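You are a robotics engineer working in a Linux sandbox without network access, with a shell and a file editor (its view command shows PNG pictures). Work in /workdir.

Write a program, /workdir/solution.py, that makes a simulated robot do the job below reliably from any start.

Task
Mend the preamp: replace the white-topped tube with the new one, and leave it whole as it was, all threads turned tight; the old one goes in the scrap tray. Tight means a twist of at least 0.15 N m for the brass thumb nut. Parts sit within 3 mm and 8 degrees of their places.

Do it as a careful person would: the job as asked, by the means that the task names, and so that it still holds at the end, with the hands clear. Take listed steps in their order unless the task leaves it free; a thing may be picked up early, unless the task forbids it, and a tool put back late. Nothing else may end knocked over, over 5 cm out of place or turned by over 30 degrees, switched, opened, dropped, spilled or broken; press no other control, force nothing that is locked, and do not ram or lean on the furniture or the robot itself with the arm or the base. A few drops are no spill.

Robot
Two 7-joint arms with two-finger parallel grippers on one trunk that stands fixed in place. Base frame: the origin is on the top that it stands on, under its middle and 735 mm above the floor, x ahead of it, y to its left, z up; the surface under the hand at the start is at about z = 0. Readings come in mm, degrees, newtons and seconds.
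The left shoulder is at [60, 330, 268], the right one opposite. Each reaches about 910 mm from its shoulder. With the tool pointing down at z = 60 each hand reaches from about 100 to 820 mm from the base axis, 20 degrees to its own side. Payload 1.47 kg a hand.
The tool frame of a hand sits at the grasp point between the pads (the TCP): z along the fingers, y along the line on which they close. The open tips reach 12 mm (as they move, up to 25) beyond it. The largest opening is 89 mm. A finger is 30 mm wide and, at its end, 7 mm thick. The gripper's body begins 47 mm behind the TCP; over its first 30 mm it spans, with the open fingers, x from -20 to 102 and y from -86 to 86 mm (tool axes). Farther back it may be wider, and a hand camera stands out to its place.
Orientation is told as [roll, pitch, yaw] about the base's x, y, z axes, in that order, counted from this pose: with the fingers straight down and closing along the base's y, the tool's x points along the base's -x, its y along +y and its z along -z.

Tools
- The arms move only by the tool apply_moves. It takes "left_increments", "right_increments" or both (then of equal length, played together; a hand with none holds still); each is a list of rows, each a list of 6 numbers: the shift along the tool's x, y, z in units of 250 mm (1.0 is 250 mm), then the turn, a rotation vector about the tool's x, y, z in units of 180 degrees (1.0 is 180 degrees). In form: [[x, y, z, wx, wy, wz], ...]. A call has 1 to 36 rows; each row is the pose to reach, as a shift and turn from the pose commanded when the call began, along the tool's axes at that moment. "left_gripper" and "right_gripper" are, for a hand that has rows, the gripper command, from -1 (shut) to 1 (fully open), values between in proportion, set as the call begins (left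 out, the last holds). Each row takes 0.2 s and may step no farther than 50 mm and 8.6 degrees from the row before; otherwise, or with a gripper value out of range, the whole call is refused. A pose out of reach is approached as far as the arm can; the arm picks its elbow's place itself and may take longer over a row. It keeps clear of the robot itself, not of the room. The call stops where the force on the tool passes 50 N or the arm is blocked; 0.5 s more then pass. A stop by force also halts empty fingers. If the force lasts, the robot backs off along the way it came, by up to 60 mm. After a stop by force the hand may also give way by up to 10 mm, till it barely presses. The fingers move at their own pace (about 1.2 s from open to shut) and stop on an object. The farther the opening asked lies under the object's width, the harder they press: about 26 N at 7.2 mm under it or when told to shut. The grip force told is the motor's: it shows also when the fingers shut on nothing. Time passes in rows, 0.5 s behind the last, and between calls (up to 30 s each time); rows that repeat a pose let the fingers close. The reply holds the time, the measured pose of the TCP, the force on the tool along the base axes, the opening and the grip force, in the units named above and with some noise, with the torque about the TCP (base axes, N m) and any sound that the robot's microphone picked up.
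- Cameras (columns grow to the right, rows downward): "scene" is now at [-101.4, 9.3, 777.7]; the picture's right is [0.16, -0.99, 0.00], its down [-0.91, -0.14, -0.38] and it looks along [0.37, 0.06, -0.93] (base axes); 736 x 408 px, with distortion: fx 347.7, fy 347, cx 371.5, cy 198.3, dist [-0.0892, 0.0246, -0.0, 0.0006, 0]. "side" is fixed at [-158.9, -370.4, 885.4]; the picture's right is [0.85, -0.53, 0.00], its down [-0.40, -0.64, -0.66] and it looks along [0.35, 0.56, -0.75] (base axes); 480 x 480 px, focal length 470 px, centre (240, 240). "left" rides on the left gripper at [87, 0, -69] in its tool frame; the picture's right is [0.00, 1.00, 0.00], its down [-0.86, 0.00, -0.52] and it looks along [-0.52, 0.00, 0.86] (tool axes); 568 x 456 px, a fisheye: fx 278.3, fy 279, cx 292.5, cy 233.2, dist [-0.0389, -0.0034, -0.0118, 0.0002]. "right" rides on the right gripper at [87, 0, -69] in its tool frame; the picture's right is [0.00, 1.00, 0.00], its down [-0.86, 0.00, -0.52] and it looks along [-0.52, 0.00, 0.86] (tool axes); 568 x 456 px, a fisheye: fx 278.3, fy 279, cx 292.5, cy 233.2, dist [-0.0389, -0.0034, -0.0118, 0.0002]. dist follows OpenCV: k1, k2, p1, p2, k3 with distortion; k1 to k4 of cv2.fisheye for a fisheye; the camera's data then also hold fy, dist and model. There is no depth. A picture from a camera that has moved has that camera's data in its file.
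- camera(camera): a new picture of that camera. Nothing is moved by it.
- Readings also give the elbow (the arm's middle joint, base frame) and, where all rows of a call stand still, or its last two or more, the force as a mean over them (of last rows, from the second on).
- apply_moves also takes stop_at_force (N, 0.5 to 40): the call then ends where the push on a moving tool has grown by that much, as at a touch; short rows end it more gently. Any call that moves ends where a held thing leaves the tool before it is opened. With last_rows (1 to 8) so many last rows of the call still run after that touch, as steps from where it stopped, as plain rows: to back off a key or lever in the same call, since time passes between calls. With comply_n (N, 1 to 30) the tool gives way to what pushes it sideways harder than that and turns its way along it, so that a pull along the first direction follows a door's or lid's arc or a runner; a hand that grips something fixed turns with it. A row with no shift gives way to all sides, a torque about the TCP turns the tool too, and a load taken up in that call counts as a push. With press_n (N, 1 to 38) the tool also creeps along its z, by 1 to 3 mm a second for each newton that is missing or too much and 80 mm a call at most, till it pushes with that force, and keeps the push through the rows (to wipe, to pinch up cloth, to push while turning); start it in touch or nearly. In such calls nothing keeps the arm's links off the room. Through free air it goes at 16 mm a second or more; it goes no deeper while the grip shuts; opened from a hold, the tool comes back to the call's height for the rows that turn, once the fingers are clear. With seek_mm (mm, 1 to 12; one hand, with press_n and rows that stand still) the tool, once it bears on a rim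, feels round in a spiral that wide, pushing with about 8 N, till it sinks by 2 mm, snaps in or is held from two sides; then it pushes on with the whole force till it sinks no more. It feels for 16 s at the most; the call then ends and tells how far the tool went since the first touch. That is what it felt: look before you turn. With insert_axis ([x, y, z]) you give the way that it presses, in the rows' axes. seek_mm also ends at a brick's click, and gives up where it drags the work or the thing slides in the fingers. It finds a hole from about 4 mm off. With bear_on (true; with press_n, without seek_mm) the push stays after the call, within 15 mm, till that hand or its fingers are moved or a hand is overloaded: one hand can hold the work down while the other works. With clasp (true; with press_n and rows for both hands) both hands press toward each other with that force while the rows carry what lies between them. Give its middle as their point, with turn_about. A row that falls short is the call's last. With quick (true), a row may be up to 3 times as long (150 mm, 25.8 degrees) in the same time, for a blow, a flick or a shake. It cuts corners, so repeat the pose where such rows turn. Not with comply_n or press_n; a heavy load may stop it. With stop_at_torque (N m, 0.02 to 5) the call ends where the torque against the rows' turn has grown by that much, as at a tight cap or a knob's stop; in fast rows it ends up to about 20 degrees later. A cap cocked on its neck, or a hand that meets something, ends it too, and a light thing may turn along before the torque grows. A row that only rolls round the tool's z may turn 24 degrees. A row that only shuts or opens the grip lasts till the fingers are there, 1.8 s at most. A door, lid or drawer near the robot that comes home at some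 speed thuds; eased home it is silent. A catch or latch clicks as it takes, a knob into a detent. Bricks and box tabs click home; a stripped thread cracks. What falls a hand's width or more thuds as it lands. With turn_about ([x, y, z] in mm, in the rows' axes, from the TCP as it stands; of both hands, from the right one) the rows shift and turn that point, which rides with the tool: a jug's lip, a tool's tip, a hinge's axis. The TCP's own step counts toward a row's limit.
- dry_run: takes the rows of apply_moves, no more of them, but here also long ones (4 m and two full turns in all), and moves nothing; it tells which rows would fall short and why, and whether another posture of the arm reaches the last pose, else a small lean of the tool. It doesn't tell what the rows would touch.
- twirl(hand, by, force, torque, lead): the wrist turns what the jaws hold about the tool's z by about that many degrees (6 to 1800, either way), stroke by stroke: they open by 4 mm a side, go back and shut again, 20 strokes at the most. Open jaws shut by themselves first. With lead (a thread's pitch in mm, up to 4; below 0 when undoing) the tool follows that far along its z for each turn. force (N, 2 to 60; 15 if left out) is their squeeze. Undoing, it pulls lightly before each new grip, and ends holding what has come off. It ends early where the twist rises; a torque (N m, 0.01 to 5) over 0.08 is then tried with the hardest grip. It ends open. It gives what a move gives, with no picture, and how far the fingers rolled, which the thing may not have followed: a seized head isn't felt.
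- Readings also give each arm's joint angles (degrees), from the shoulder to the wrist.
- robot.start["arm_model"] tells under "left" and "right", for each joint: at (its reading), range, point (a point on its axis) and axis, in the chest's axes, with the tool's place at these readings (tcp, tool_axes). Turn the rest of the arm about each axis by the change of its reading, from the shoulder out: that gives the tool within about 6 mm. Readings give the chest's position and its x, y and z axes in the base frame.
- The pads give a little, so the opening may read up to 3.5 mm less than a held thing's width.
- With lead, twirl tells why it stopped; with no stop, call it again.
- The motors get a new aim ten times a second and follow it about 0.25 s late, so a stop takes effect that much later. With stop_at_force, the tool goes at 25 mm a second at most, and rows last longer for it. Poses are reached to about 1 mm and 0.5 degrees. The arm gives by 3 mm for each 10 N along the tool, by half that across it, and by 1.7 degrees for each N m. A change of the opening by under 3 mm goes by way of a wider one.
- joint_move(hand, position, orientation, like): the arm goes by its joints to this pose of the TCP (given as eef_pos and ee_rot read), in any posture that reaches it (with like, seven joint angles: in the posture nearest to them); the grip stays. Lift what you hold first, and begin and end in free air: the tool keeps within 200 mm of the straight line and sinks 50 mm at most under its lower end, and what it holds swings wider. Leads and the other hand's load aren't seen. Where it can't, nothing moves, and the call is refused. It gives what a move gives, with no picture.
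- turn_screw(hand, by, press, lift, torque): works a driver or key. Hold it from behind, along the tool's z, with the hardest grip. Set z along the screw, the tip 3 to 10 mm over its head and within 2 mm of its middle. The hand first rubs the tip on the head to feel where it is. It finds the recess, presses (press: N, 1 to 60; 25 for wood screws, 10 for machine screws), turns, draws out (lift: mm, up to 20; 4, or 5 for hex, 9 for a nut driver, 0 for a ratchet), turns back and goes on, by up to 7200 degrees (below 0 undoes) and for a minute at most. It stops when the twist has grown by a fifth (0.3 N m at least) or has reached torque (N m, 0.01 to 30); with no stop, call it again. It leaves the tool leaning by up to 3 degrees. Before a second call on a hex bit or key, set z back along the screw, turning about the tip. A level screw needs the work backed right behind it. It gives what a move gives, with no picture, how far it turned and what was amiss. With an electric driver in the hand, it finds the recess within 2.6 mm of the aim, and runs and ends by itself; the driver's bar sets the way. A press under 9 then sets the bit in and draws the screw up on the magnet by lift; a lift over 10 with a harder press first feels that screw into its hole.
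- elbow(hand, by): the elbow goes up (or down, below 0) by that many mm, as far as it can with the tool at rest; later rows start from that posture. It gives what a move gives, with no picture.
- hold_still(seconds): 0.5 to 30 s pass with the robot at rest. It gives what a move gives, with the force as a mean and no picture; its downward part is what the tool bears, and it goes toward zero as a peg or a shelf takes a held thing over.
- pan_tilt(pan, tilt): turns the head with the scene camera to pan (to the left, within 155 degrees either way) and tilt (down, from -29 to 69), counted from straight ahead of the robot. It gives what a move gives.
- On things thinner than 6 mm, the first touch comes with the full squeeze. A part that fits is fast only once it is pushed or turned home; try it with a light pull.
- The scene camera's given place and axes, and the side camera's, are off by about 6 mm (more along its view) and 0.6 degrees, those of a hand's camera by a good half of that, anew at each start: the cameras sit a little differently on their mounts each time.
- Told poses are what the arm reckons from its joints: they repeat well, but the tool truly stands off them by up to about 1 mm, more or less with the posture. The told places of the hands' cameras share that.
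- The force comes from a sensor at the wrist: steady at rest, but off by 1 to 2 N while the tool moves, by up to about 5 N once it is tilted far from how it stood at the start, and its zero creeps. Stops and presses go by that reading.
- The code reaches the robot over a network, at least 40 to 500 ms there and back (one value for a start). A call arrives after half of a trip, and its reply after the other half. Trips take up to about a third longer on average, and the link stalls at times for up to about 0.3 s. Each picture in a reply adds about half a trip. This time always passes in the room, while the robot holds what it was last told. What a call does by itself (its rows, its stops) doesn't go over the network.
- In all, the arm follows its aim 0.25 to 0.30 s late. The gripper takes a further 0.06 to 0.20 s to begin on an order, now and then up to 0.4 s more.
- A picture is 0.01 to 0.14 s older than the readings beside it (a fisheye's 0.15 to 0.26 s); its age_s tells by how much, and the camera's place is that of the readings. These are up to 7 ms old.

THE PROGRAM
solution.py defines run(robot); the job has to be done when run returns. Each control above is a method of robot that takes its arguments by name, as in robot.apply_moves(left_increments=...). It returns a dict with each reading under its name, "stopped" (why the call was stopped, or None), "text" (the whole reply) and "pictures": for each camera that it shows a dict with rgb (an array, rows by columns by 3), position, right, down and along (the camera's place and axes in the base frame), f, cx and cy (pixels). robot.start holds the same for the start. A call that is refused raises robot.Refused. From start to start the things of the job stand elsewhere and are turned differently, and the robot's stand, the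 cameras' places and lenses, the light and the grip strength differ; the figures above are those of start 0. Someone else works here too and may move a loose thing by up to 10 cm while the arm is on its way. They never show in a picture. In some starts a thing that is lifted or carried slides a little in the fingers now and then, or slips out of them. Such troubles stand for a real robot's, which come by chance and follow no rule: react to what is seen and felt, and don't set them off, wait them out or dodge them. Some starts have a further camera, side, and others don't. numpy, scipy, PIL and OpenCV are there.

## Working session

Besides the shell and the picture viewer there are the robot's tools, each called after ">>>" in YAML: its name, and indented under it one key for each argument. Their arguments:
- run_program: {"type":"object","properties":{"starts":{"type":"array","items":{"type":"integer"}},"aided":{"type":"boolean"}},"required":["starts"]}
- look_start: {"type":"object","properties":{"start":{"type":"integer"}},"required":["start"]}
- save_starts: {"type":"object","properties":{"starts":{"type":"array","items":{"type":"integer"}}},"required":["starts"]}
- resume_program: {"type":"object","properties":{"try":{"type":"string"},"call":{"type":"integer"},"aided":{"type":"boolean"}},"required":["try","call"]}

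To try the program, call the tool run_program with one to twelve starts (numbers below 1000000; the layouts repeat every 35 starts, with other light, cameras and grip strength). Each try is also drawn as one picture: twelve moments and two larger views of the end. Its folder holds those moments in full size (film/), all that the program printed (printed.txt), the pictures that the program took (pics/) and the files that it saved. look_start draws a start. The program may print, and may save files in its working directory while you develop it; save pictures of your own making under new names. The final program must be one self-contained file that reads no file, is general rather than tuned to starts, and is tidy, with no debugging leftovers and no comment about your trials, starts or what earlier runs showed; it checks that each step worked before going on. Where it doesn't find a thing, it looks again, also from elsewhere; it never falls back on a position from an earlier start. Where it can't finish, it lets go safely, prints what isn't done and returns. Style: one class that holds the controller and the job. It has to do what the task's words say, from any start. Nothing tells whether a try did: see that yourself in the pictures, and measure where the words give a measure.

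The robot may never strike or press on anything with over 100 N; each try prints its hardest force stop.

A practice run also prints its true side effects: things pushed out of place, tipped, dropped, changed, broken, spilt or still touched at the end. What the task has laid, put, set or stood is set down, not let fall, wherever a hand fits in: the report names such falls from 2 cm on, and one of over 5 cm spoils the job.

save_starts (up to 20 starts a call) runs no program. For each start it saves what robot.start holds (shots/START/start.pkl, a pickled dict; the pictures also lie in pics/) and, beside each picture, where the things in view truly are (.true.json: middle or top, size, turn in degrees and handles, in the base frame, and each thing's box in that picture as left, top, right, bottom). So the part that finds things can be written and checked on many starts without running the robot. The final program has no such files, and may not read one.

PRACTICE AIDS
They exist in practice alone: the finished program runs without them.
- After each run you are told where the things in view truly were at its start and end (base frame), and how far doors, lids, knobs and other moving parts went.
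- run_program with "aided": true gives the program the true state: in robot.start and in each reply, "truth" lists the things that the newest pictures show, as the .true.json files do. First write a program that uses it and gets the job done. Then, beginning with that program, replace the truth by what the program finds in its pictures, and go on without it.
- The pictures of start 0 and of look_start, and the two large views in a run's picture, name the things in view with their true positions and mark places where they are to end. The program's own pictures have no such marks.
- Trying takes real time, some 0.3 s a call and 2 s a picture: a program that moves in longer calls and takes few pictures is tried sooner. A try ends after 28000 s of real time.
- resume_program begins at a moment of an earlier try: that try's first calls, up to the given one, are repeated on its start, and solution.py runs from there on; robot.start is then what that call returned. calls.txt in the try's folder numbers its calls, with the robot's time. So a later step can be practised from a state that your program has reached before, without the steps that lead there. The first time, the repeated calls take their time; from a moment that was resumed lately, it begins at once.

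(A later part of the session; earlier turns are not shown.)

>>> run_program:
  starts: [184,185,186,187,188,189,190,191,192,193,194,195]

```text
start 184: the program ran to its end; ended at 1261 s after 667 calls; force stops 0; side effects: none; picture: runs/059_start184/film.png
truly, at the start (base frame, mm): tube cage middle [245.0, 200.0, 81.0], turned -90.0 degrees; tube middle [245.0, 226.0, 77.0], turned -90.0 degrees; tube middle [251.0, 452.0, 37.0], turned 1.0 degrees; brass thumb nut middle [245.0, 268.0, 129.0], turned -90.0 degrees; brass thumb nut middle [245.0, 132.0, 129.0], turned -90.0 degrees; white-topped tube middle [245.0, 174.0, 77.0], turned -90.0 degrees; scrap tray top [242.0, -232.0, 4.0], turned -114.0 degrees; preamp leaflet middle [573.0, 168.0, 133.0], turned -81.0 degrees; teal band t-shirt middle [455.0, 622.0, 36.0], its own corners (two of the hem, then the upper outer ends) [[376.0, 622.0, 2.0], [448.0, 633.0, 2.0], [502.0, 529.0, 1.0], [400.0, 705.0, 1.0]], the middle of its top edge [537.0, 609.0, 5.0], 19% lying open; orange band t-shirt middle [445.0, -222.0, 36.0], its own corners (two of the hem, then the upper outer ends) [[524.0, -223.0, 2.0], [452.0, -233.0, 2.0], [398.0, -130.0, 1.0], [500.0, -305.0, 1.0]], the middle of its top edge [363.0, -209.0, 5.0], 19% lying open; tube preamp middle [269.0, 200.0, 72.0], turned -90.0 degrees; preamp board middle [275.0, 200.0, 12.0], turned -90.0 degrees
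truly, at the end (base frame, mm): tube cage middle [244.0, 199.0, 81.0], turned -90.0 degrees; tube middle [244.0, 226.0, 77.0], turned -90.0 degrees; tube middle [244.0, 174.0, 77.0], turned -91.0 degrees; brass thumb nut middle [245.0, 268.0, 129.0], turned 132.0 degrees; brass thumb nut middle [244.0, 132.0, 129.0], turned -128.0 degrees; white-topped tube middle [243.0, -231.0, 41.0], turned -90.0 degrees; scrap tray top [242.0, -232.0, 4.0], turned -114.0 degrees; orange band t-shirt middle [445.0, -222.0, 36.0], its own corners (two of the hem, then the upper outer ends) [[524.0, -223.0, 2.0], [452.0, -233.0, 2.0], [398.0, -130.0, 1.0], [500.0, -305.0, 1.0]], the middle of its top edge [363.0, -209.0, 5.0], 19% lying open; preamp leaflet middle [573.0, 168.0, 133.0], turned -81.0 degrees; tube preamp middle [268.0, 200.0, 72.0], turned -90.0 degrees; scrap tray middle [242.0, -232.0, 14.0], turned -114.0 degrees; preamp board middle [275.0, 200.0, 12.0], turned -90.0 degrees
The preamp is mended.

start 185: the program ran to its end; ended at 1310 s after 707 calls; force stops 0; side effects: none; picture: runs/059_start185/film.png
truly, at the start (base frame, mm): tube cage middle [245.0, 250.0, 81.0], turned -90.0 degrees; tube middle [245.0, 276.0, 77.0], turned -90.0 degrees; tube middle [331.0, 598.0, 15.0], turned 66.0 degrees; brass thumb nut middle [245.0, 318.0, 129.0], turned -90.0 degrees; brass thumb nut middle [245.0, 182.0, 129.0], turned -90.0 degrees; white-topped tube middle [245.0, 224.0, 77.0], turned -90.0 degrees; scrap tray top [244.0, -194.0, 4.0], turned -109.0 degrees; preamp leaflet middle [544.0, 217.0, 133.0], turned -86.0 degrees; tube preamp middle [269.0, 250.0, 72.0], turned -90.0 degrees; orange band t-shirt middle [445.0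, -172.0, 36.0], its own corners (two of the hem, then the upper outer ends) [[524.0, -173.0, 2.0], [452.0, -183.0, 2.0], [398.0, -80.0, 1.0], [500.0, -255.0, 1.0]], the middle of its top edge [363.0, -159.0, 5.0], 19% lying open; preamp board middle [275.0, 250.0, 12.0], turned -90.0 degrees; teal band t-shirt middle [455.0, 672.0, 36.0], its own corners (two of the hem, then the upper outer ends) [[376.0, 672.0, 2.0], [448.0, 683.0, 2.0], [502.0, 579.0, 1.0], [400.0, 755.0, 1.0]], the middle of its top edge [537.0, 659.0, 5.0], 19% lying open
truly, at the end (base frame, mm): tube cage middle [244.0, 248.0, 81.0], turned -90.0 degrees; tube middle [244.0, 275.0, 77.0], turned -90.0 degrees; tube middle [243.0, 223.0, 77.0], turned -93.0 degrees; brass thumb nut middle [244.0, 317.0, 129.0], turned -61.0 degrees; brass thumb nut middle [244.0, 181.0, 129.0], turned -121.0 degrees; white-topped tube middle [244.0, -193.0, 41.0], turned -90.0 degrees; scrap tray top [244.0, -194.0, 4.0], turned -109.0 degrees; orange band t-shirt middle [445.0, -172.0, 36.0], its own corners (two of the hem, then the upper outer ends) [[524.0, -173.0, 2.0], [452.0, -183.0, 2.0], [398.0, -80.0, 1.0], [500.0, -255.0, 1.0]], the middle of its top edge [363.0, -159.0, 5.0], 19% lying open; scrap tray middle [244.0, -194.0, 14.0], turned -109.0 degrees; preamp leaflet middle [544.0, 217.0, 133.0], turned -86.0 degrees; tube preamp middle [268.0, 249.0, 72.0], turned -90.0 degrees
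The preamp is mended.

start 186: the program ran to its end; ended at 1317 s after 671 calls; force stops 0; side effects: none; picture: runs/059_start186/film.png
truly, at the start (base frame, mm): tube cage middle [245.0, 200.0, 81.0], turned -90.0 degrees; tube middle [245.0, 226.0, 77.0], turned -90.0 degrees; tube middle [151.0, 142.0, 37.0], turned 58.0 degrees; brass thumb nut middle [245.0, 268.0, 129.0], turned -90.0 degrees; brass thumb nut middle [245.0, 132.0, 129.0], turned -90.0 degrees; white-topped tube middle [245.0, 174.0, 77.0], turned -90.0 degrees; scrap tray top [254.0, -232.0, 4.0], turned -78.0 degrees; teal band t-shirt middle [455.0, 622.0, 36.0], its own corners (two of the hem, then the upper outer ends) [[376.0, 622.0, 2.0], [448.0, 633.0, 2.0], [502.0, 529.0, 1.0], [400.0, 705.0, 1.0]], the middle of its top edge [537.0, 609.0, 5.0], 19% lying open; preamp leaflet middle [486.0, 250.0, 133.0], turned -89.0 degrees; orange band t-shirt middle [445.0, -222.0, 36.0], its own corners (two of the hem, then the upper outer ends) [[524.0, -223.0, 2.0], [452.0, -233.0, 2.0], [398.0, -130.0, 1.0], [500.0, -305.0, 1.0]], the middle of its top edge [363.0, -209.0, 5.0], 19% lying open; tube preamp middle [269.0, 200.0, 72.0], turned -90.0 degrees; preamp board middle [275.0, 200.0, 12.0], turned -90.0 degrees
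truly, at the end (base frame, mm): tube cage middle [245.0, 198.0, 81.0], turned -90.0 degrees; tube middle [245.0, 225.0, 77.0], turned -90.0 degrees; tube middle [246.0, 173.0, 77.0], turned -90.0 degrees; brass thumb nut middle [245.0, 267.0, 129.0], turned -47.0 degrees; brass thumb nut middle [245.0, 131.0, 129.0], turned -128.0 degrees; white-topped tube middle [254.0, -231.0, 41.0], turned -90.0 degrees; scrap tray top [254.0, -232.0, 4.0], turned -78.0 degrees; orange band t-shirt middle [445.0, -222.0, 36.0], its own corners (two of the hem, then the upper outer ends) [[524.0, -223.0, 2.0], [452.0, -233.0, 2.0], [398.0, -130.0, 1.0], [500.0, -305.0, 1.0]], the middle of its top edge [363.0, -209.0, 5.0], 19% lying open; preamp leaflet middle [486.0, 250.0, 133.0], turned -89.0 degrees; tube preamp middle [269.0, 199.0, 72.0], turned -90.0 degrees; scrap tray middle [254.0, -232.0, 14.0], turned -78.0 degrees; preamp board middle [275.0, 199.0, 12.0], turned -90.0 degrees
The preamp is mended.

start 187: the program ran to its end; ended at 1242 s after 679 calls; force stops 0; side effects: none; picture: runs/059_start187/film.png
truly, at the start (base frame, mm): tube cage middle [195.0, 150.0, 81.0], turned -90.0 degrees; tube middle [195.0, 176.0, 77.0], turned -90.0 degrees; tube middle [183.0, 373.0, 46.0], turned -111.0 degrees; brass thumb nut middle [195.0, 218.0, 129.0], turned -90.0 degrees; brass thumb nut middle [195.0, 82.0, 129.0], turned -90.0 degrees; white-topped tube middle [195.0, 124.0, 77.0], turned -90.0 degrees; scrap tray top [225.0, -227.0, 4.0], turned -82.0 degrees; preamp leaflet middle [491.0, 94.0, 133.0], turned -82.0 degrees; teal band t-shirt middle [405.0, 572.0, 36.0], its own corners (two of the hem, then the upper outer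 ends) [[326.0, 572.0, 2.0], [398.0, 583.0, 2.0], [452.0, 479.0, 1.0], [350.0, 655.0, 1.0]], the middle of its top edge [487.0, 559.0, 5.0], 19% lying open; orange band t-shirt middle [395.0, -272.0, 36.0], its own corners (two of the hem, then the upper outer ends) [[474.0, -273.0, 2.0], [402.0, -283.0, 2.0], [348.0, -180.0, 1.0], [450.0, -355.0, 1.0]], the middle of its top edge [313.0, -259.0, 5.0], 19% lying open; tube preamp middle [219.0, 150.0, 72.0], turned -90.0 degrees; preamp board middle [225.0, 150.0, 12.0], turned -90.0 degrees
truly, at the end (base frame, mm): tube cage middle [194.0, 150.0, 81.0], turned -90.0 degrees; tube middle [194.0, 176.0, 77.0], turned -90.0 degrees; tube middle [193.0, 124.0, 77.0], turned -92.0 degrees; brass thumb nut middle [194.0, 218.0, 129.0], turned 128.0 degrees; brass thumb nut middle [194.0, 82.0, 129.0], turned -118.0 degrees; white-topped tube middle [226.0, -225.0, 41.0], turned -90.0 degrees; scrap tray top [225.0, -227.0, 4.0], turned -82.0 degrees; preamp leaflet middle [491.0, 94.0, 133.0], turned -82.0 degrees; tube preamp middle [218.0, 150.0, 72.0], turned -90.0 degrees; orange band t-shirt middle [395.0, -272.0, 36.0], its own corners (two of the hem, then the upper outer ends) [[474.0, -273.0, 2.0], [402.0, -283.0, 2.0], [348.0, -180.0, 1.0], [450.0, -355.0, 1.0]], the middle of its top edge [313.0, -259.0, 5.0], 19% lying open; preamp board middle [225.0, 150.0, 12.0], turned -90.0 degrees; scrap tray middle [225.0, -227.0, 14.0], turned -82.0 degrees
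The preamp is mended.

start 188: the program ran to its end; ended at 1249 s after 674 calls; force stops 0; side effects: none; picture: runs/059_start188/film.png
truly, at the start (base frame, mm): tube cage middle [245.0, 200.0, 81.0], turned -90.0 degrees; tube middle [245.0, 226.0, 77.0], turned -90.0 degrees; tube middle [193.0, 337.0, 46.0], turned 69.0 degrees; brass thumb nut middle [245.0, 268.0, 129.0], turned -90.0 degrees; brass thumb nut middle [245.0, 132.0, 129.0], turned -90.0 degrees; white-topped tube middle [245.0, 174.0, 77.0], turned -90.0 degrees; scrap tray top [280.0, -236.0, 4.0], turned -85.0 degrees; tube preamp middle [269.0, 200.0, 72.0], turned -90.0 degrees; teal band t-shirt middle [455.0, 622.0, 36.0], its own corners (two of the hem, then the upper outer ends) [[376.0, 622.0, 2.0], [448.0, 633.0, 2.0], [502.0, 529.0, 1.0], [400.0, 705.0, 1.0]], the middle of its top edge [537.0, 609.0, 5.0], 19% lying open; preamp leaflet middle [547.0, 203.0, 133.0], turned -82.0 degrees; preamp board middle [275.0, 200.0, 12.0], turned -90.0 degrees
truly, at the end (base frame, mm): tube cage middle [244.0, 199.0, 81.0], turned -90.0 degrees; tube middle [244.0, 226.0, 77.0], turned -90.0 degrees; tube middle [245.0, 174.0, 77.0], turned -90.0 degrees; brass thumb nut middle [244.0, 268.0, 129.0], turned 125.0 degrees; brass thumb nut middle [244.0, 132.0, 129.0], turned 53.0 degrees; white-topped tube middle [281.0, -235.0, 41.0], turned -90.0 degrees; scrap tray top [280.0, -236.0, 4.0], turned -85.0 degrees; orange band t-shirt middle [445.0, -222.0, 36.0], its own corners (two of the hem, then the upper outer ends) [[524.0, -223.0, 2.0], [452.0, -233.0, 2.0], [398.0, -130.0, 1.0], [500.0, -305.0, 1.0]], the middle of its top edge [363.0, -209.0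, 5.0], 19% lying open; preamp leaflet middle [547.0, 203.0, 133.0], turned -82.0 degrees; tube preamp middle [268.0, 200.0, 72.0], turned -90.0 degrees; scrap tray middle [280.0, -236.0, 14.0], turned -85.0 degrees; preamp board middle [275.0, 200.0, 12.0], turned -90.0 degrees
The preamp is mended.

start 189: the program ran to its end; ended at 1326 s after 749 calls; force stops 0; side effects: none; picture: runs/059_start189/film.png
truly, at the start (base frame, mm): tube cage middle [245.0, 200.0, 81.0], turned -90.0 degrees; tube middle [245.0, 226.0, 77.0], turned -90.0 degrees; tube middle [308.0, 421.0, 46.0], turned 90.0 degrees; brass thumb nut middle [245.0, 268.0, 129.0], turned -90.0 degrees; brass thumb nut middle [245.0, 132.0, 129.0], turned -90.0 degrees; white-topped tube middle [245.0, 174.0, 77.0], turned -90.0 degrees; scrap tray top [252.0, -216.0, 4.0], turned -84.0 degrees; tube preamp middle [269.0, 200.0, 72.0], turned -90.0 degrees; preamp leaflet middle [523.0, 228.0, 133.0], turned -103.0 degrees; preamp board middle [275.0, 200.0, 12.0], turned -90.0 degrees; teal band t-shirt middle [455.0, 622.0, 36.0], its own corners (two of the hem, then the upper outer ends) [[376.0, 622.0, 2.0], [448.0, 633.0, 2.0], [502.0, 529.0, 1.0], [400.0, 705.0, 1.0]], the middle of its top edge [537.0, 609.0, 5.0], 19% lying open; orange band t-shirt middle [445.0, -222.0, 36.0], its own corners (two of the hem, then the upper outer ends) [[524.0, -223.0, 2.0], [452.0, -233.0, 2.0], [398.0, -130.0, 1.0], [500.0, -305.0, 1.0]], the middle of its top edge [363.0, -209.0, 5.0], 19% lying open; scrap tray middle [252.0, -216.0, 14.0], turned -84.0 degrees
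truly, at the end (base frame, mm): tube cage middle [245.0, 200.0, 81.0], turned -90.0 degrees; tube middle [246.0, 227.0, 77.0], turned -90.0 degrees; tube middle [246.0, 175.0, 77.0], turned -90.0 degrees; brass thumb nut middle [246.0, 269.0, 129.0], turned -48.0 degrees; brass thumb nut middle [245.0, 133.0, 129.0], turned -129.0 degrees; white-topped tube middle [253.0, -215.0, 41.0], turned -95.0 degrees; scrap tray top [252.0, -216.0, 4.0], turned -84.0 degrees; orange band t-shirt middle [445.0, -222.0, 36.0], its own corners (two of the hem, then the upper outer ends) [[524.0, -223.0, 2.0], [452.0, -233.0, 2.0], [398.0, -130.0, 1.0], [500.0, -305.0, 1.0]], the middle of its top edge [363.0, -209.0, 5.0], 19% lying open; preamp leaflet middle [523.0, 228.0, 133.0], turned -103.0 degrees; tube preamp middle [270.0, 201.0, 72.0], turned -90.0 degrees; scrap tray middle [252.0, -216.0, 14.0], turned -84.0 degrees; preamp board middle [275.0, 200.0, 12.0], turned -90.0 degrees
Trying to tighten the right nut: the right nut slipped out
The preamp is mended.

start 190: the program ran to its end; ended at 1407 s after 701 calls; force stops 0; side effects: none; picture: runs/059_start190/film.png
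truly, at the start (base frame, mm): tube cage middle [245.0, 200.0, 81.0], turned -90.0 degrees; tube middle [245.0, 226.0, 77.0], turned -90.0 degrees; tube middle [246.0, 472.0, 37.0], turned -96.0 degrees; brass thumb nut middle [245.0, 268.0, 129.0], turned -90.0 degrees; brass thumb nut middle [245.0, 132.0, 129.0], turned -90.0 degrees; white-topped tube middle [245.0, 174.0, 77.0], turned -90.0 degrees; scrap tray top [215.0, -212.0, 4.0], turned -94.0 degrees; preamp leaflet middle [569.0, 107.0, 133.0], turned -90.0 degrees; tube preamp middle [269.0, 200.0, 72.0], turned -90.0 degrees; preamp board middle [275.0, 200.0, 12.0], turned -90.0 degrees; teal band t-shirt middle [455.0, 622.0, 36.0], its own corners (two of the hem, then the upper outer ends) [[376.0, 622.0, 2.0], [448.0, 633.0, 2.0], [502.0, 529.0, 1.0], [400.0, 705.0, 1.0]], the middle of its top edge [537.0, 609.0, 5.0], 19% lying open
truly, at the end (base frame, mm): tube cage middle [245.0, 199.0, 81.0], turned -90.0 degrees; tube middle [246.0, 226.0, 77.0], turned -90.0 degrees; tube middle [245.0, 174.0, 77.0], turned -89.0 degrees; brass thumb nut middle [246.0, 268.0, 129.0], turned -52.0 degrees; brass thumb nut middle [246.0, 132.0, 129.0], turned -125.0 degrees; white-topped tube middle [216.0, -211.0, 41.0], turned -90.0 degrees; scrap tray top [215.0, -212.0, 4.0], turned -94.0 degrees; preamp leaflet middle [569.0, 107.0, 133.0], turned -90.0 degrees; orange band t-shirt middle [445.0, -222.0, 36.0], its own corners (two of the hem, then the upper outer ends) [[524.0, -223.0, 2.0], [452.0, -233.0, 2.0], [398.0, -130.0, 1.0], [500.0, -305.0, 1.0]], the middle of its top edge [363.0, -209.0, 5.0], 19% lying open; tube preamp middle [270.0, 200.0, 72.0], turned -90.0 degrees; scrap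 tray middle [215.0, -212.0, 14.0], turned -94.0 degrees; preamp board middle [275.0, 200.0, 12.0], turned -90.0 degrees
The preamp is mended.

start 191: the program ran to its end; ended at 1260 s after 671 calls; force stops 0; side effects: none; picture: runs/059_start191/film.png
truly, at the start (base frame, mm): tube cage middle [245.0, 200.0, 81.0], turned -90.0 degrees; tube middle [245.0, 226.0, 77.0], turned -90.0 degrees; tube middle [303.0, 434.0, 46.0], turned 39.0 degrees; brass thumb nut middle [245.0, 268.0, 129.0], turned -90.0 degrees; brass thumb nut middle [245.0, 132.0, 129.0], turned -90.0 degrees; white-topped tube middle [245.0, 174.0, 77.0], turned -90.0 degrees; scrap tray top [203.0, -225.0, 4.0], turned -102.0 degrees; preamp leaflet middle [541.0, 129.0, 133.0], turned -101.0 degrees; teal band t-shirt middle [455.0, 622.0, 36.0], its own corners (two of the hem, then the upper outer ends) [[376.0, 622.0, 2.0], [448.0, 633.0, 2.0], [502.0, 529.0, 1.0], [400.0, 705.0, 1.0]], the middle of its top edge [537.0, 609.0, 5.0], 19% lying open; tube preamp middle [269.0, 200.0, 72.0], turned -90.0 degrees; preamp board middle [275.0, 200.0, 12.0], turned -90.0 degrees
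truly, at the end (base frame, mm): tube cage middle [245.0, 201.0, 81.0], turned -90.0 degrees; tube middle [245.0, 226.0, 77.0], turned -90.0 degrees; tube middle [246.0, 174.0, 78.0], turned -93.0 degrees; brass thumb nut middle [245.0, 268.0, 129.0], turned 125.0 degrees; brass thumb nut middle [245.0, 132.0, 129.0], turned -126.0 degrees; white-topped tube middle [204.0, -224.0, 41.0], turned -82.0 degrees; scrap tray top [203.0, -225.0, 4.0], turned -102.0 degrees; preamp leaflet middle [541.0, 129.0, 133.0], turned -101.0 degrees; orange band t-shirt middle [445.0, -222.0, 36.0], its own corners (two of the hem, then the upper outer ends) [[524.0, -222.0, 2.0], [452.0, -233.0, 2.0], [398.0, -129.0, 1.0], [500.0, -305.0, 1.0]], the middle of its top edge [363.0, -209.0, 5.0], 19% lying open; tube preamp middle [269.0, 200.0, 72.0], turned -90.0 degrees; scrap tray middle [203.0, -225.0, 14.0], turned -102.0 degrees; preamp board middle [275.0, 200.0, 12.0], turned -90.0 degrees
The preamp is mended.

start 192: the program ran to its end; ended at 1182 s after 661 calls; force stops 0; side effects: none; picture: runs/059_start192/film.png
truly, at the start (base frame, mm): tube cage middle [245.0, 200.0, 81.0], turned -90.0 degrees; tube middle [245.0, 226.0, 77.0], turned -90.0 degrees; tube middle [336.0, 345.0, 46.0], turned 129.0 degrees; brass thumb nut middle [245.0, 268.0, 129.0], turned -90.0 degrees; brass thumb nut middle [245.0, 132.0, 129.0], turned -90.0 degrees; white-topped tube middle [245.0, 174.0, 77.0], turned -90.0 degrees; scrap tray top [261.0, -214.0, 4.0], turned -95.0 degrees; preamp leaflet middle [500.0, 97.0, 133.0], turned -92.0 degrees; teal band t-shirt middle [455.0, 622.0, 36.0], its own corners (two of the hem, then the upper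 outer ends) [[376.0, 622.0, 2.0], [448.0, 633.0, 2.0], [502.0, 529.0, 1.0], [400.0, 705.0, 1.0]], the middle of its top edge [537.0, 609.0, 5.0], 19% lying open; tube preamp middle [269.0, 200.0, 72.0], turned -90.0 degrees; preamp board middle [275.0, 200.0, 12.0], turned -90.0 degrees; orange band t-shirt middle [445.0, -222.0, 36.0], its own corners (two of the hem, then the upper outer ends) [[524.0, -223.0, 2.0], [452.0, -233.0, 2.0], [398.0, -130.0, 1.0], [500.0, -305.0, 1.0]], the middle of its top edge [363.0, -209.0, 5.0], 19% lying open; scrap tray middle [261.0, -214.0, 14.0], turned -95.0 degrees
truly, at the end (base frame, mm): tube cage middle [245.0, 199.0, 81.0], turned -90.0 degrees; tube middle [246.0, 226.0, 77.0], turned -90.0 degrees; tube middle [247.0, 174.0, 77.0], turned -91.0 degrees; brass thumb nut middle [246.0, 268.0, 129.0], turned 132.0 degrees; brass thumb nut middle [246.0, 132.0, 129.0], turned -126.0 degrees; white-topped tube middle [261.0, -213.0, 41.0], turned -90.0 degrees; scrap tray top [261.0, -214.0, 4.0], turned -95.0 degrees; preamp leaflet middle [500.0, 97.0, 133.0], turned -92.0 degrees; orange band t-shirt middle [445.0, -222.0, 36.0], its own corners (two of the hem, then the upper outer ends) [[524.0, -223.0, 2.0], [452.0, -233.0, 2.0], [398.0, -130.0, 1.0], [500.0, -305.0, 1.0]], the middle of its top edge [363.0, -209.0, 5.0], 19% lying open; scrap tray middle [261.0, -214.0, 14.0], turned -95.0 degrees; tube preamp middle [270.0, 200.0, 72.0], turned -90.0 degrees; preamp board middle [276.0, 200.0, 12.0], turned -90.0 degrees
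The preamp is mended.

start 193: the program ran to its end; ended at 1396 s after 722 calls; force stops 0; side effects: none; picture: runs/059_start193/film.png
truly, at the start (base frame, mm): tube cage middle [195.0, 150.0, 81.0], turned -90.0 degrees; tube middle [195.0, 176.0, 77.0], turned -90.0 degrees; tube middle [209.0, 291.0, 23.0], turned -39.0 degrees; brass thumb nut middle [195.0, 218.0, 129.0], turned -90.0 degrees; brass thumb nut middle [195.0, 82.0, 129.0], turned -90.0 degrees; white-topped tube middle [195.0, 124.0, 77.0], turned -90.0 degrees; scrap tray top [222.0, -291.0, 4.0], turned -96.0 degrees; teal band t-shirt middle [405.0, 572.0, 36.0], its own corners (two of the hem, then the upper outer ends) [[326.0, 572.0, 2.0], [398.0, 583.0, 2.0], [452.0, 479.0, 1.0], [350.0, 655.0, 1.0]], the middle of its top edge [487.0, 559.0, 5.0], 19% lying open; preamp leaflet middle [505.0, 98.0, 133.0], turned -89.0 degrees; tube preamp middle [219.0, 150.0, 72.0], turned -90.0 degrees; preamp board middle [225.0, 150.0, 12.0], turned -90.0 degrees
truly, at the end (base frame, mm): tube cage middle [194.0, 151.0, 81.0], turned -90.0 degrees; tube middle [195.0, 177.0, 77.0], turned -90.0 degrees; tube middle [195.0, 125.0, 77.0], turned -93.0 degrees; brass thumb nut middle [195.0, 219.0, 129.0], turned -55.0 degrees; brass thumb nut middle [195.0, 83.0, 129.0], turned -119.0 degrees; white-topped tube middle [222.0, -290.0, 41.0], turned -90.0 degrees; scrap tray top [222.0, -291.0, 4.0], turned -96.0 degrees; preamp leaflet middle [505.0, 98.0, 133.0], turned -89.0 degrees; tube preamp middle [219.0, 151.0, 72.0], turned -90.0 degrees; orange band t-shirt middle [395.0, -272.0, 36.0], its own corners (two of the hem, then the upper outer ends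) [[474.0, -273.0, 2.0], [402.0, -283.0, 2.0], [348.0, -180.0, 1.0], [450.0, -355.0, 1.0]], the middle of its top edge [313.0, -259.0, 5.0], 19% lying open; preamp board middle [225.0, 150.0, 12.0], turned -90.0 degrees
The preamp is mended.

start 194: the program ran to its end; ended at 1352 s after 777 calls; force stops 0; side effects: none; picture: runs/059_start194/film.png
truly, at the start (base frame, mm): tube cage middle [245.0, 200.0, 81.0], turned -90.0 degrees; tube middle [245.0, 226.0, 77.0], turned -90.0 degrees; tube middle [175.0, 349.0, 37.0], turned -117.0 degrees; brass thumb nut middle [245.0, 268.0, 129.0], turned -90.0 degrees; brass thumb nut middle [245.0, 132.0, 129.0], turned -90.0 degrees; white-topped tube middle [245.0, 174.0, 77.0], turned -90.0 degrees; scrap tray top [232.0, -238.0, 4.0], turned -109.0 degrees; preamp leaflet middle [510.0, 232.0, 133.0], turned -84.0 degrees; teal band t-shirt middle [455.0, 622.0, 36.0], its own corners (two of the hem, then the upper outer ends) [[376.0, 622.0, 2.0], [448.0, 633.0, 2.0], [502.0, 529.0, 1.0], [400.0, 705.0, 1.0]], the middle of its top edge [537.0, 609.0, 5.0], 19% lying open; tube preamp middle [269.0, 200.0, 72.0], turned -90.0 degrees; preamp board middle [275.0, 200.0, 12.0], turned -90.0 degrees
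truly, at the end (base frame, mm): tube cage middle [245.0, 201.0, 81.0], turned -90.0 degrees; tube middle [245.0, 227.0, 77.0], turned -90.0 degrees; tube middle [245.0, 175.0, 77.0], turned -92.0 degrees; brass thumb nut middle [245.0, 269.0, 129.0], turned -53.0 degrees; brass thumb nut middle [245.0, 133.0, 129.0], turned -134.0 degrees; white-topped tube middle [233.0, -237.0, 41.0], turned -90.0 degrees; scrap tray top [232.0, -238.0, 4.0], turned -109.0 degrees; orange band t-shirt middle [445.0, -222.0, 36.0], its own corners (two of the hem, then the upper outer ends) [[524.0, -223.0, 2.0], [452.0, -233.0, 2.0], [398.0, -130.0, 1.0], [500.0, -305.0, 1.0]], the middle of its top edge [363.0, -209.0, 5.0], 19% lying open; preamp leaflet middle [510.0, 232.0, 133.0], turned -84.0 degrees; tube preamp middle [269.0, 201.0, 72.0], turned -90.0 degrees; scrap tray middle [232.0, -238.0, 14.0], turned -109.0 degrees; preamp board middle [275.0, 200.0, 12.0], turned -90.0 degrees
Trying to stand the new tube ready: the open fingers met something by the new tube
Trying to stand the new tube ready: the open fingers met something by the new tube
Trying to stand the new tube ready: the open fingers met something by the new tube
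Trying to put the cage back: the cage slipped out
The preamp is mended.

start 195: the program ran to its end; ended at 1360 s after 673 calls; force stops 0; side effects: none; picture: runs/059_start195/film.png
truly, at the start (base frame, mm): tube cage middle [245.0, 200.0, 81.0], turned -90.0 degrees; tube middle [245.0, 226.0, 77.0], turned -90.0 degrees; tube middle [270.0, 429.0, 46.0], turned -169.0 degrees; brass thumb nut middle [245.0, 268.0, 129.0], turned -90.0 degrees; brass thumb nut middle [245.0, 132.0, 129.0], turned -90.0 degrees; white-topped tube middle [245.0, 174.0, 77.0], turned -90.0 degrees; scrap tray top [255.0, -212.0, 4.0], turned -94.0 degrees; preamp leaflet middle [528.0, 138.0, 133.0], turned -92.0 degrees; tube preamp middle [269.0, 200.0, 72.0], turned -90.0 degrees; preamp board middle [275.0, 200.0, 12.0], turned -90.0 degrees; orange band t-shirt middle [445.0, -222.0, 36.0], its own corners (two of the hem, then the upper outer ends) [[524.0, -223.0, 2.0], [452.0, -233.0, 2.0], [398.0, -130.0, 1.0], [500.0, -305.0, 1.0]], the middle of its top edge [363.0, -209.0, 5.0], 19% lying open; teal band t-shirt middle [455.0, 622.0, 36.0], its own corners (two of the hem, then the upper outer ends) [[376.0, 622.0, 2.0], [448.0, 633.0, 2.0], [502.0, 529.0, 1.0], [400.0, 705.0, 1.0]], the middle of its top edge [537.0, 609.0, 5.0], 19% lying open
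truly, at the end (base frame, mm): tube cage middle [245.0, 200.0, 81.0], turned -90.0 degrees; tube middle [246.0, 226.0, 77.0], turned -90.0 degrees; tube middle [245.0, 174.0, 77.0], turned -93.0 degrees; brass thumb nut middle [246.0, 268.0, 129.0], turned 129.0 degrees; brass thumb nut middle [246.0, 132.0, 129.0], turned -136.0 degrees; white-topped tube middle [255.0, -211.0, 41.0], turned -94.0 degrees; scrap tray top [255.0, -212.0, 4.0], turned -94.0 degrees; preamp leaflet middle [528.0, 138.0, 133.0], turned -92.0 degrees; orange band t-shirt middle [445.0, -222.0, 36.0], its own corners (two of the hem, then the upper outer ends) [[524.0, -223.0, 2.0], [452.0, -233.0, 2.0], [398.0, -130.0, 1.0], [500.0, -305.0, 1.0]], the middle of its top edge [363.0, -209.0, 5.0], 19% lying open; scrap tray middle [255.0, -212.0, 14.0], turned -94.0 degrees; tube preamp middle [270.0, 200.0, 72.0], turned -90.0 degrees; preamp board middle [275.0, 200.0, 12.0], turned -90.0 degrees
The preamp is mended.
```

View /workdir/runs/059_start194/film.png

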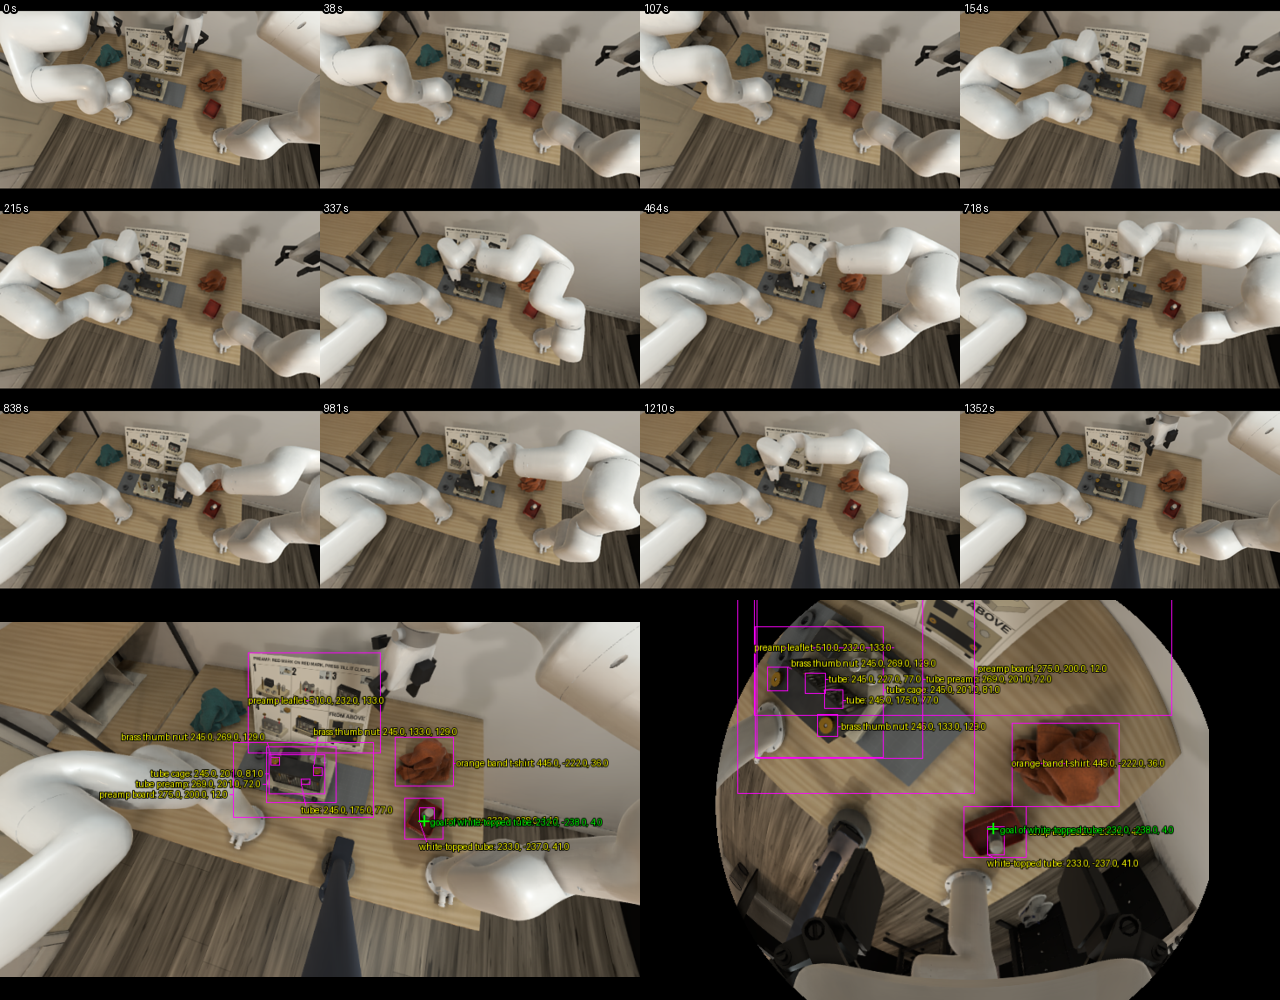

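```bash
cd /workdir && ls runs/059_start194 && cat runs/059_start194/printed.txt && sed -n 1,90p runs/059_start194/calls.txt | cut -c1-170
```

```text
calls.txt
film
film.png
pics
printed.txt
solution.py
Trying to stand the new tube ready: the open fingers met something by the new tube
Trying to stand the new tube ready: the open fingers met something by the new tube
Trying to stand the new tube ready: the open fingers met something by the new tube
Trying to put the cage back: the cage slipped out
The preamp is mended.
1 3.8 s joint_move
2 7.6 s joint_move
3 7.8 s dry_run
4 12.2 s apply_moves
5 13.0 s apply_moves
6 13.1 s camera
7 13.2 s dry_run
8 16.7 s apply_moves
9 17.5 s apply_moves
10 17.6 s camera
11 17.8 s dry_run
12 21.0 s apply_moves
13 21.8 s apply_moves
14 21.8 s camera
15 22.1 s dry_run
16 25.7 s apply_moves
17 26.5 s apply_moves
18 26.5 s camera
19 26.8 s dry_run
20 31.9 s apply_moves
21 36.7 s apply_moves
22 37.8 s joint_move
23 41.6 s joint_move
24 44.5 s joint_move
25 44.8 s dry_run
26 49.8 s apply_moves
27 52.6 s apply_moves
28 53.5 s apply_moves
29 53.5 s camera
30 53.7 s dry_run
31 57.1 s apply_moves
32 57.9 s apply_moves
33 58.0 s camera
34 58.2 s dry_run
35 62.4 s apply_moves
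36 63.2 s apply_moves
37 63.3 s camera
38 63.5 s dry_run
39 67.1 s apply_moves
40 68.0 s apply_moves
41 68.0 s camera
42 93.8 s dry_run
43 98.8 s apply_moves
44 99.8 s apply_moves
45 101.2 s joint_move
46 103.5 s joint_move
47 107.1 s joint_move
48 107.3 s dry_run
49 109.9 s apply_moves
50 110.8 s apply_moves
51 110.8 s camera
52 111.0 s dry_run
53 113.4 s apply_moves
54 114.2 s apply_moves
55 114.3 s camera
56 114.5 s dry_run
57 117.3 s apply_moves
58 118.1 s apply_moves
59 118.1 s camera
60 121.4 s dry_run
61 121.6 s dry_run
62 122.2 s dry_run
63 122.4 s dry_run
64 124.0 s apply_moves
65 128.2 s apply_moves
66 129.0 s apply_moves
67 129.1 s camera
68 131.4 s apply_moves
69 133.0 s apply_moves
70 134.2 s apply_moves
71 134.3 s dry_run
72 135.7 s apply_moves
73 138.7 s apply_moves
74 139.7 s joint_move
75 139.9 s dry_run
76 142.5 s apply_moves
77 143.3 s apply_moves
78 143.4 s camera
79 143.5 s dry_run
80 145.9 s apply_moves
81 146.8 s apply_moves
82 146.8 s camera
83 147.0 s dry_run
84 149.8 s apply_moves
85 150.6 s apply_moves
86 150.7 s camera
87 153.7 s dry_run
88 153.9 s dry_run
89 154.5 s dry_run
90 154.7 s dry_run
```

```bash
cd /workdir && grep -n "^class \|^    def " solution.py | cut -c1-120
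```

```text
322:    def misses(angles):
326:    def slopes(angles):
602:    def score(gap, middles):
688:    def at(along, radius=0.0, angle=0.0):
693:    def edge(points, normals, signed=False):
700:    def ripple(points):
735:    def score(gap):
824:    def score(poses):
827:    def refined(start):
854:    def resting(poses):
860:    def score(poses, gap):
864:    def refined(start):
895:    def resting(poses):
905:    def score(poses, gap):
909:    def refined(start):
946:class PreampRepair:
952:    def __init__(self, robot):
966:    def run(self):
987:    def attempt(self, words, step):
995:    def recover(self):
1007:    def call(self, control, **arguments):
1013:    def reading(self, name, hand=None):
1016:    def measured(self, hand=None):
1021:    def increments(self, rows):
1024:    def rows_to(self, path):
1033:    def play(self, rows, **options):
1048:    def follow(self, *path, pace=45, **options):
1057:    def move(self, *path, **options):
1070:    def grip(self, opening):
1073:    def shut_on(self, name):
1078:    def twist(self, angle, shift=(0, 0, 0), pace=23, **options):
1083:    def swing_to(self, hand, angles):
1091:    def use(self, hand):
1101:    def withdraw(self):
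1108:    def solids(self, *without, back=140):
1130:    def on_preamp(self, v, z):
1133:    def workable(self, goals, without=(), height=HOVER, load=None, hand=None, share=1):
1152:    def route(self, goal):
1175:    def go_over(self, goals, height=HOVER, tries=10):
1191:    def approach(self, goals, height=HOVER):
1199:    def touch_down(self, goal, beyond=12):
1205:    def feel_into(self, goal, force, ledge):
1216:    def comes_loose(self, force):
1224:    def sinks_to(self, goal):
1228:    def take_hold(self, name, grasp):
1233:    def lift(self, load):
1246:    def release(self):
1255:    def view(self, camera, picture):
1266:    def look(self, camera=None):
1272:    def inspect(self, point, apart=90, stances=CLOSE_UP, without=()):
1292:    def overview(self, apart=90):
1297:    def calibrate(self, views):
1324:    def check_preamp(self, views):
1339:    def floor(self, points):
1353:    def spot(self, name, views, around, reach, back=190):
1371:    def find(self, name):
1398:    def hand_for(self, name, point):
1404:    def spots_for(self, name, lying=False):
1418:    def drops(self, load, hand=None, choice=None):
1431:    def set_aside(self):
1435:    def put(self, goal, leeway=np.inf):
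1445:    def take_tube(self, tube, grasp, load):
1453:    def carrying_plans(self, name, tube, hand, banks, share):
1471:    def fetch_tube(self, name, tube):
1485:    def survey(self):
1507:    def ready_tube(self):
1519:    def sight_nut_on_stud(self, name, turn):
1537:    def grip_nut_on_stud(self, name, turn):
1545:    def regrip(self, name, angle):
1553:    def remove_nut(self, name):
1568:    def stow_nut(self, name):
1576:    def gather_nuts(self):
1582:    def open_again(self):
1590:    def take_nut(self, name):
1603:    def nut_plans(self, name, nut, lean, aside, share, roll):
1611:    def fetch_nut(self, name, nut):
1625:    def nut_shift(self, name, nut):
1636:    def take_cage(self):
1654:    def remove_cage(self):
1658:    def fitted_tube(self, v):
1661:    def inspect_open_preamp(self):
1666:    def scrap_tube(self):
1697:    def fit_tube(self):
1716:    def insert_tube(self):
1741:    def fit_cage(self):
1761:    def set_nut_on_stud(self, name):
1772:    def fit_nut(self, name):
1790:    def turn_tight(self):
1796:    def try_nuts(self):
```

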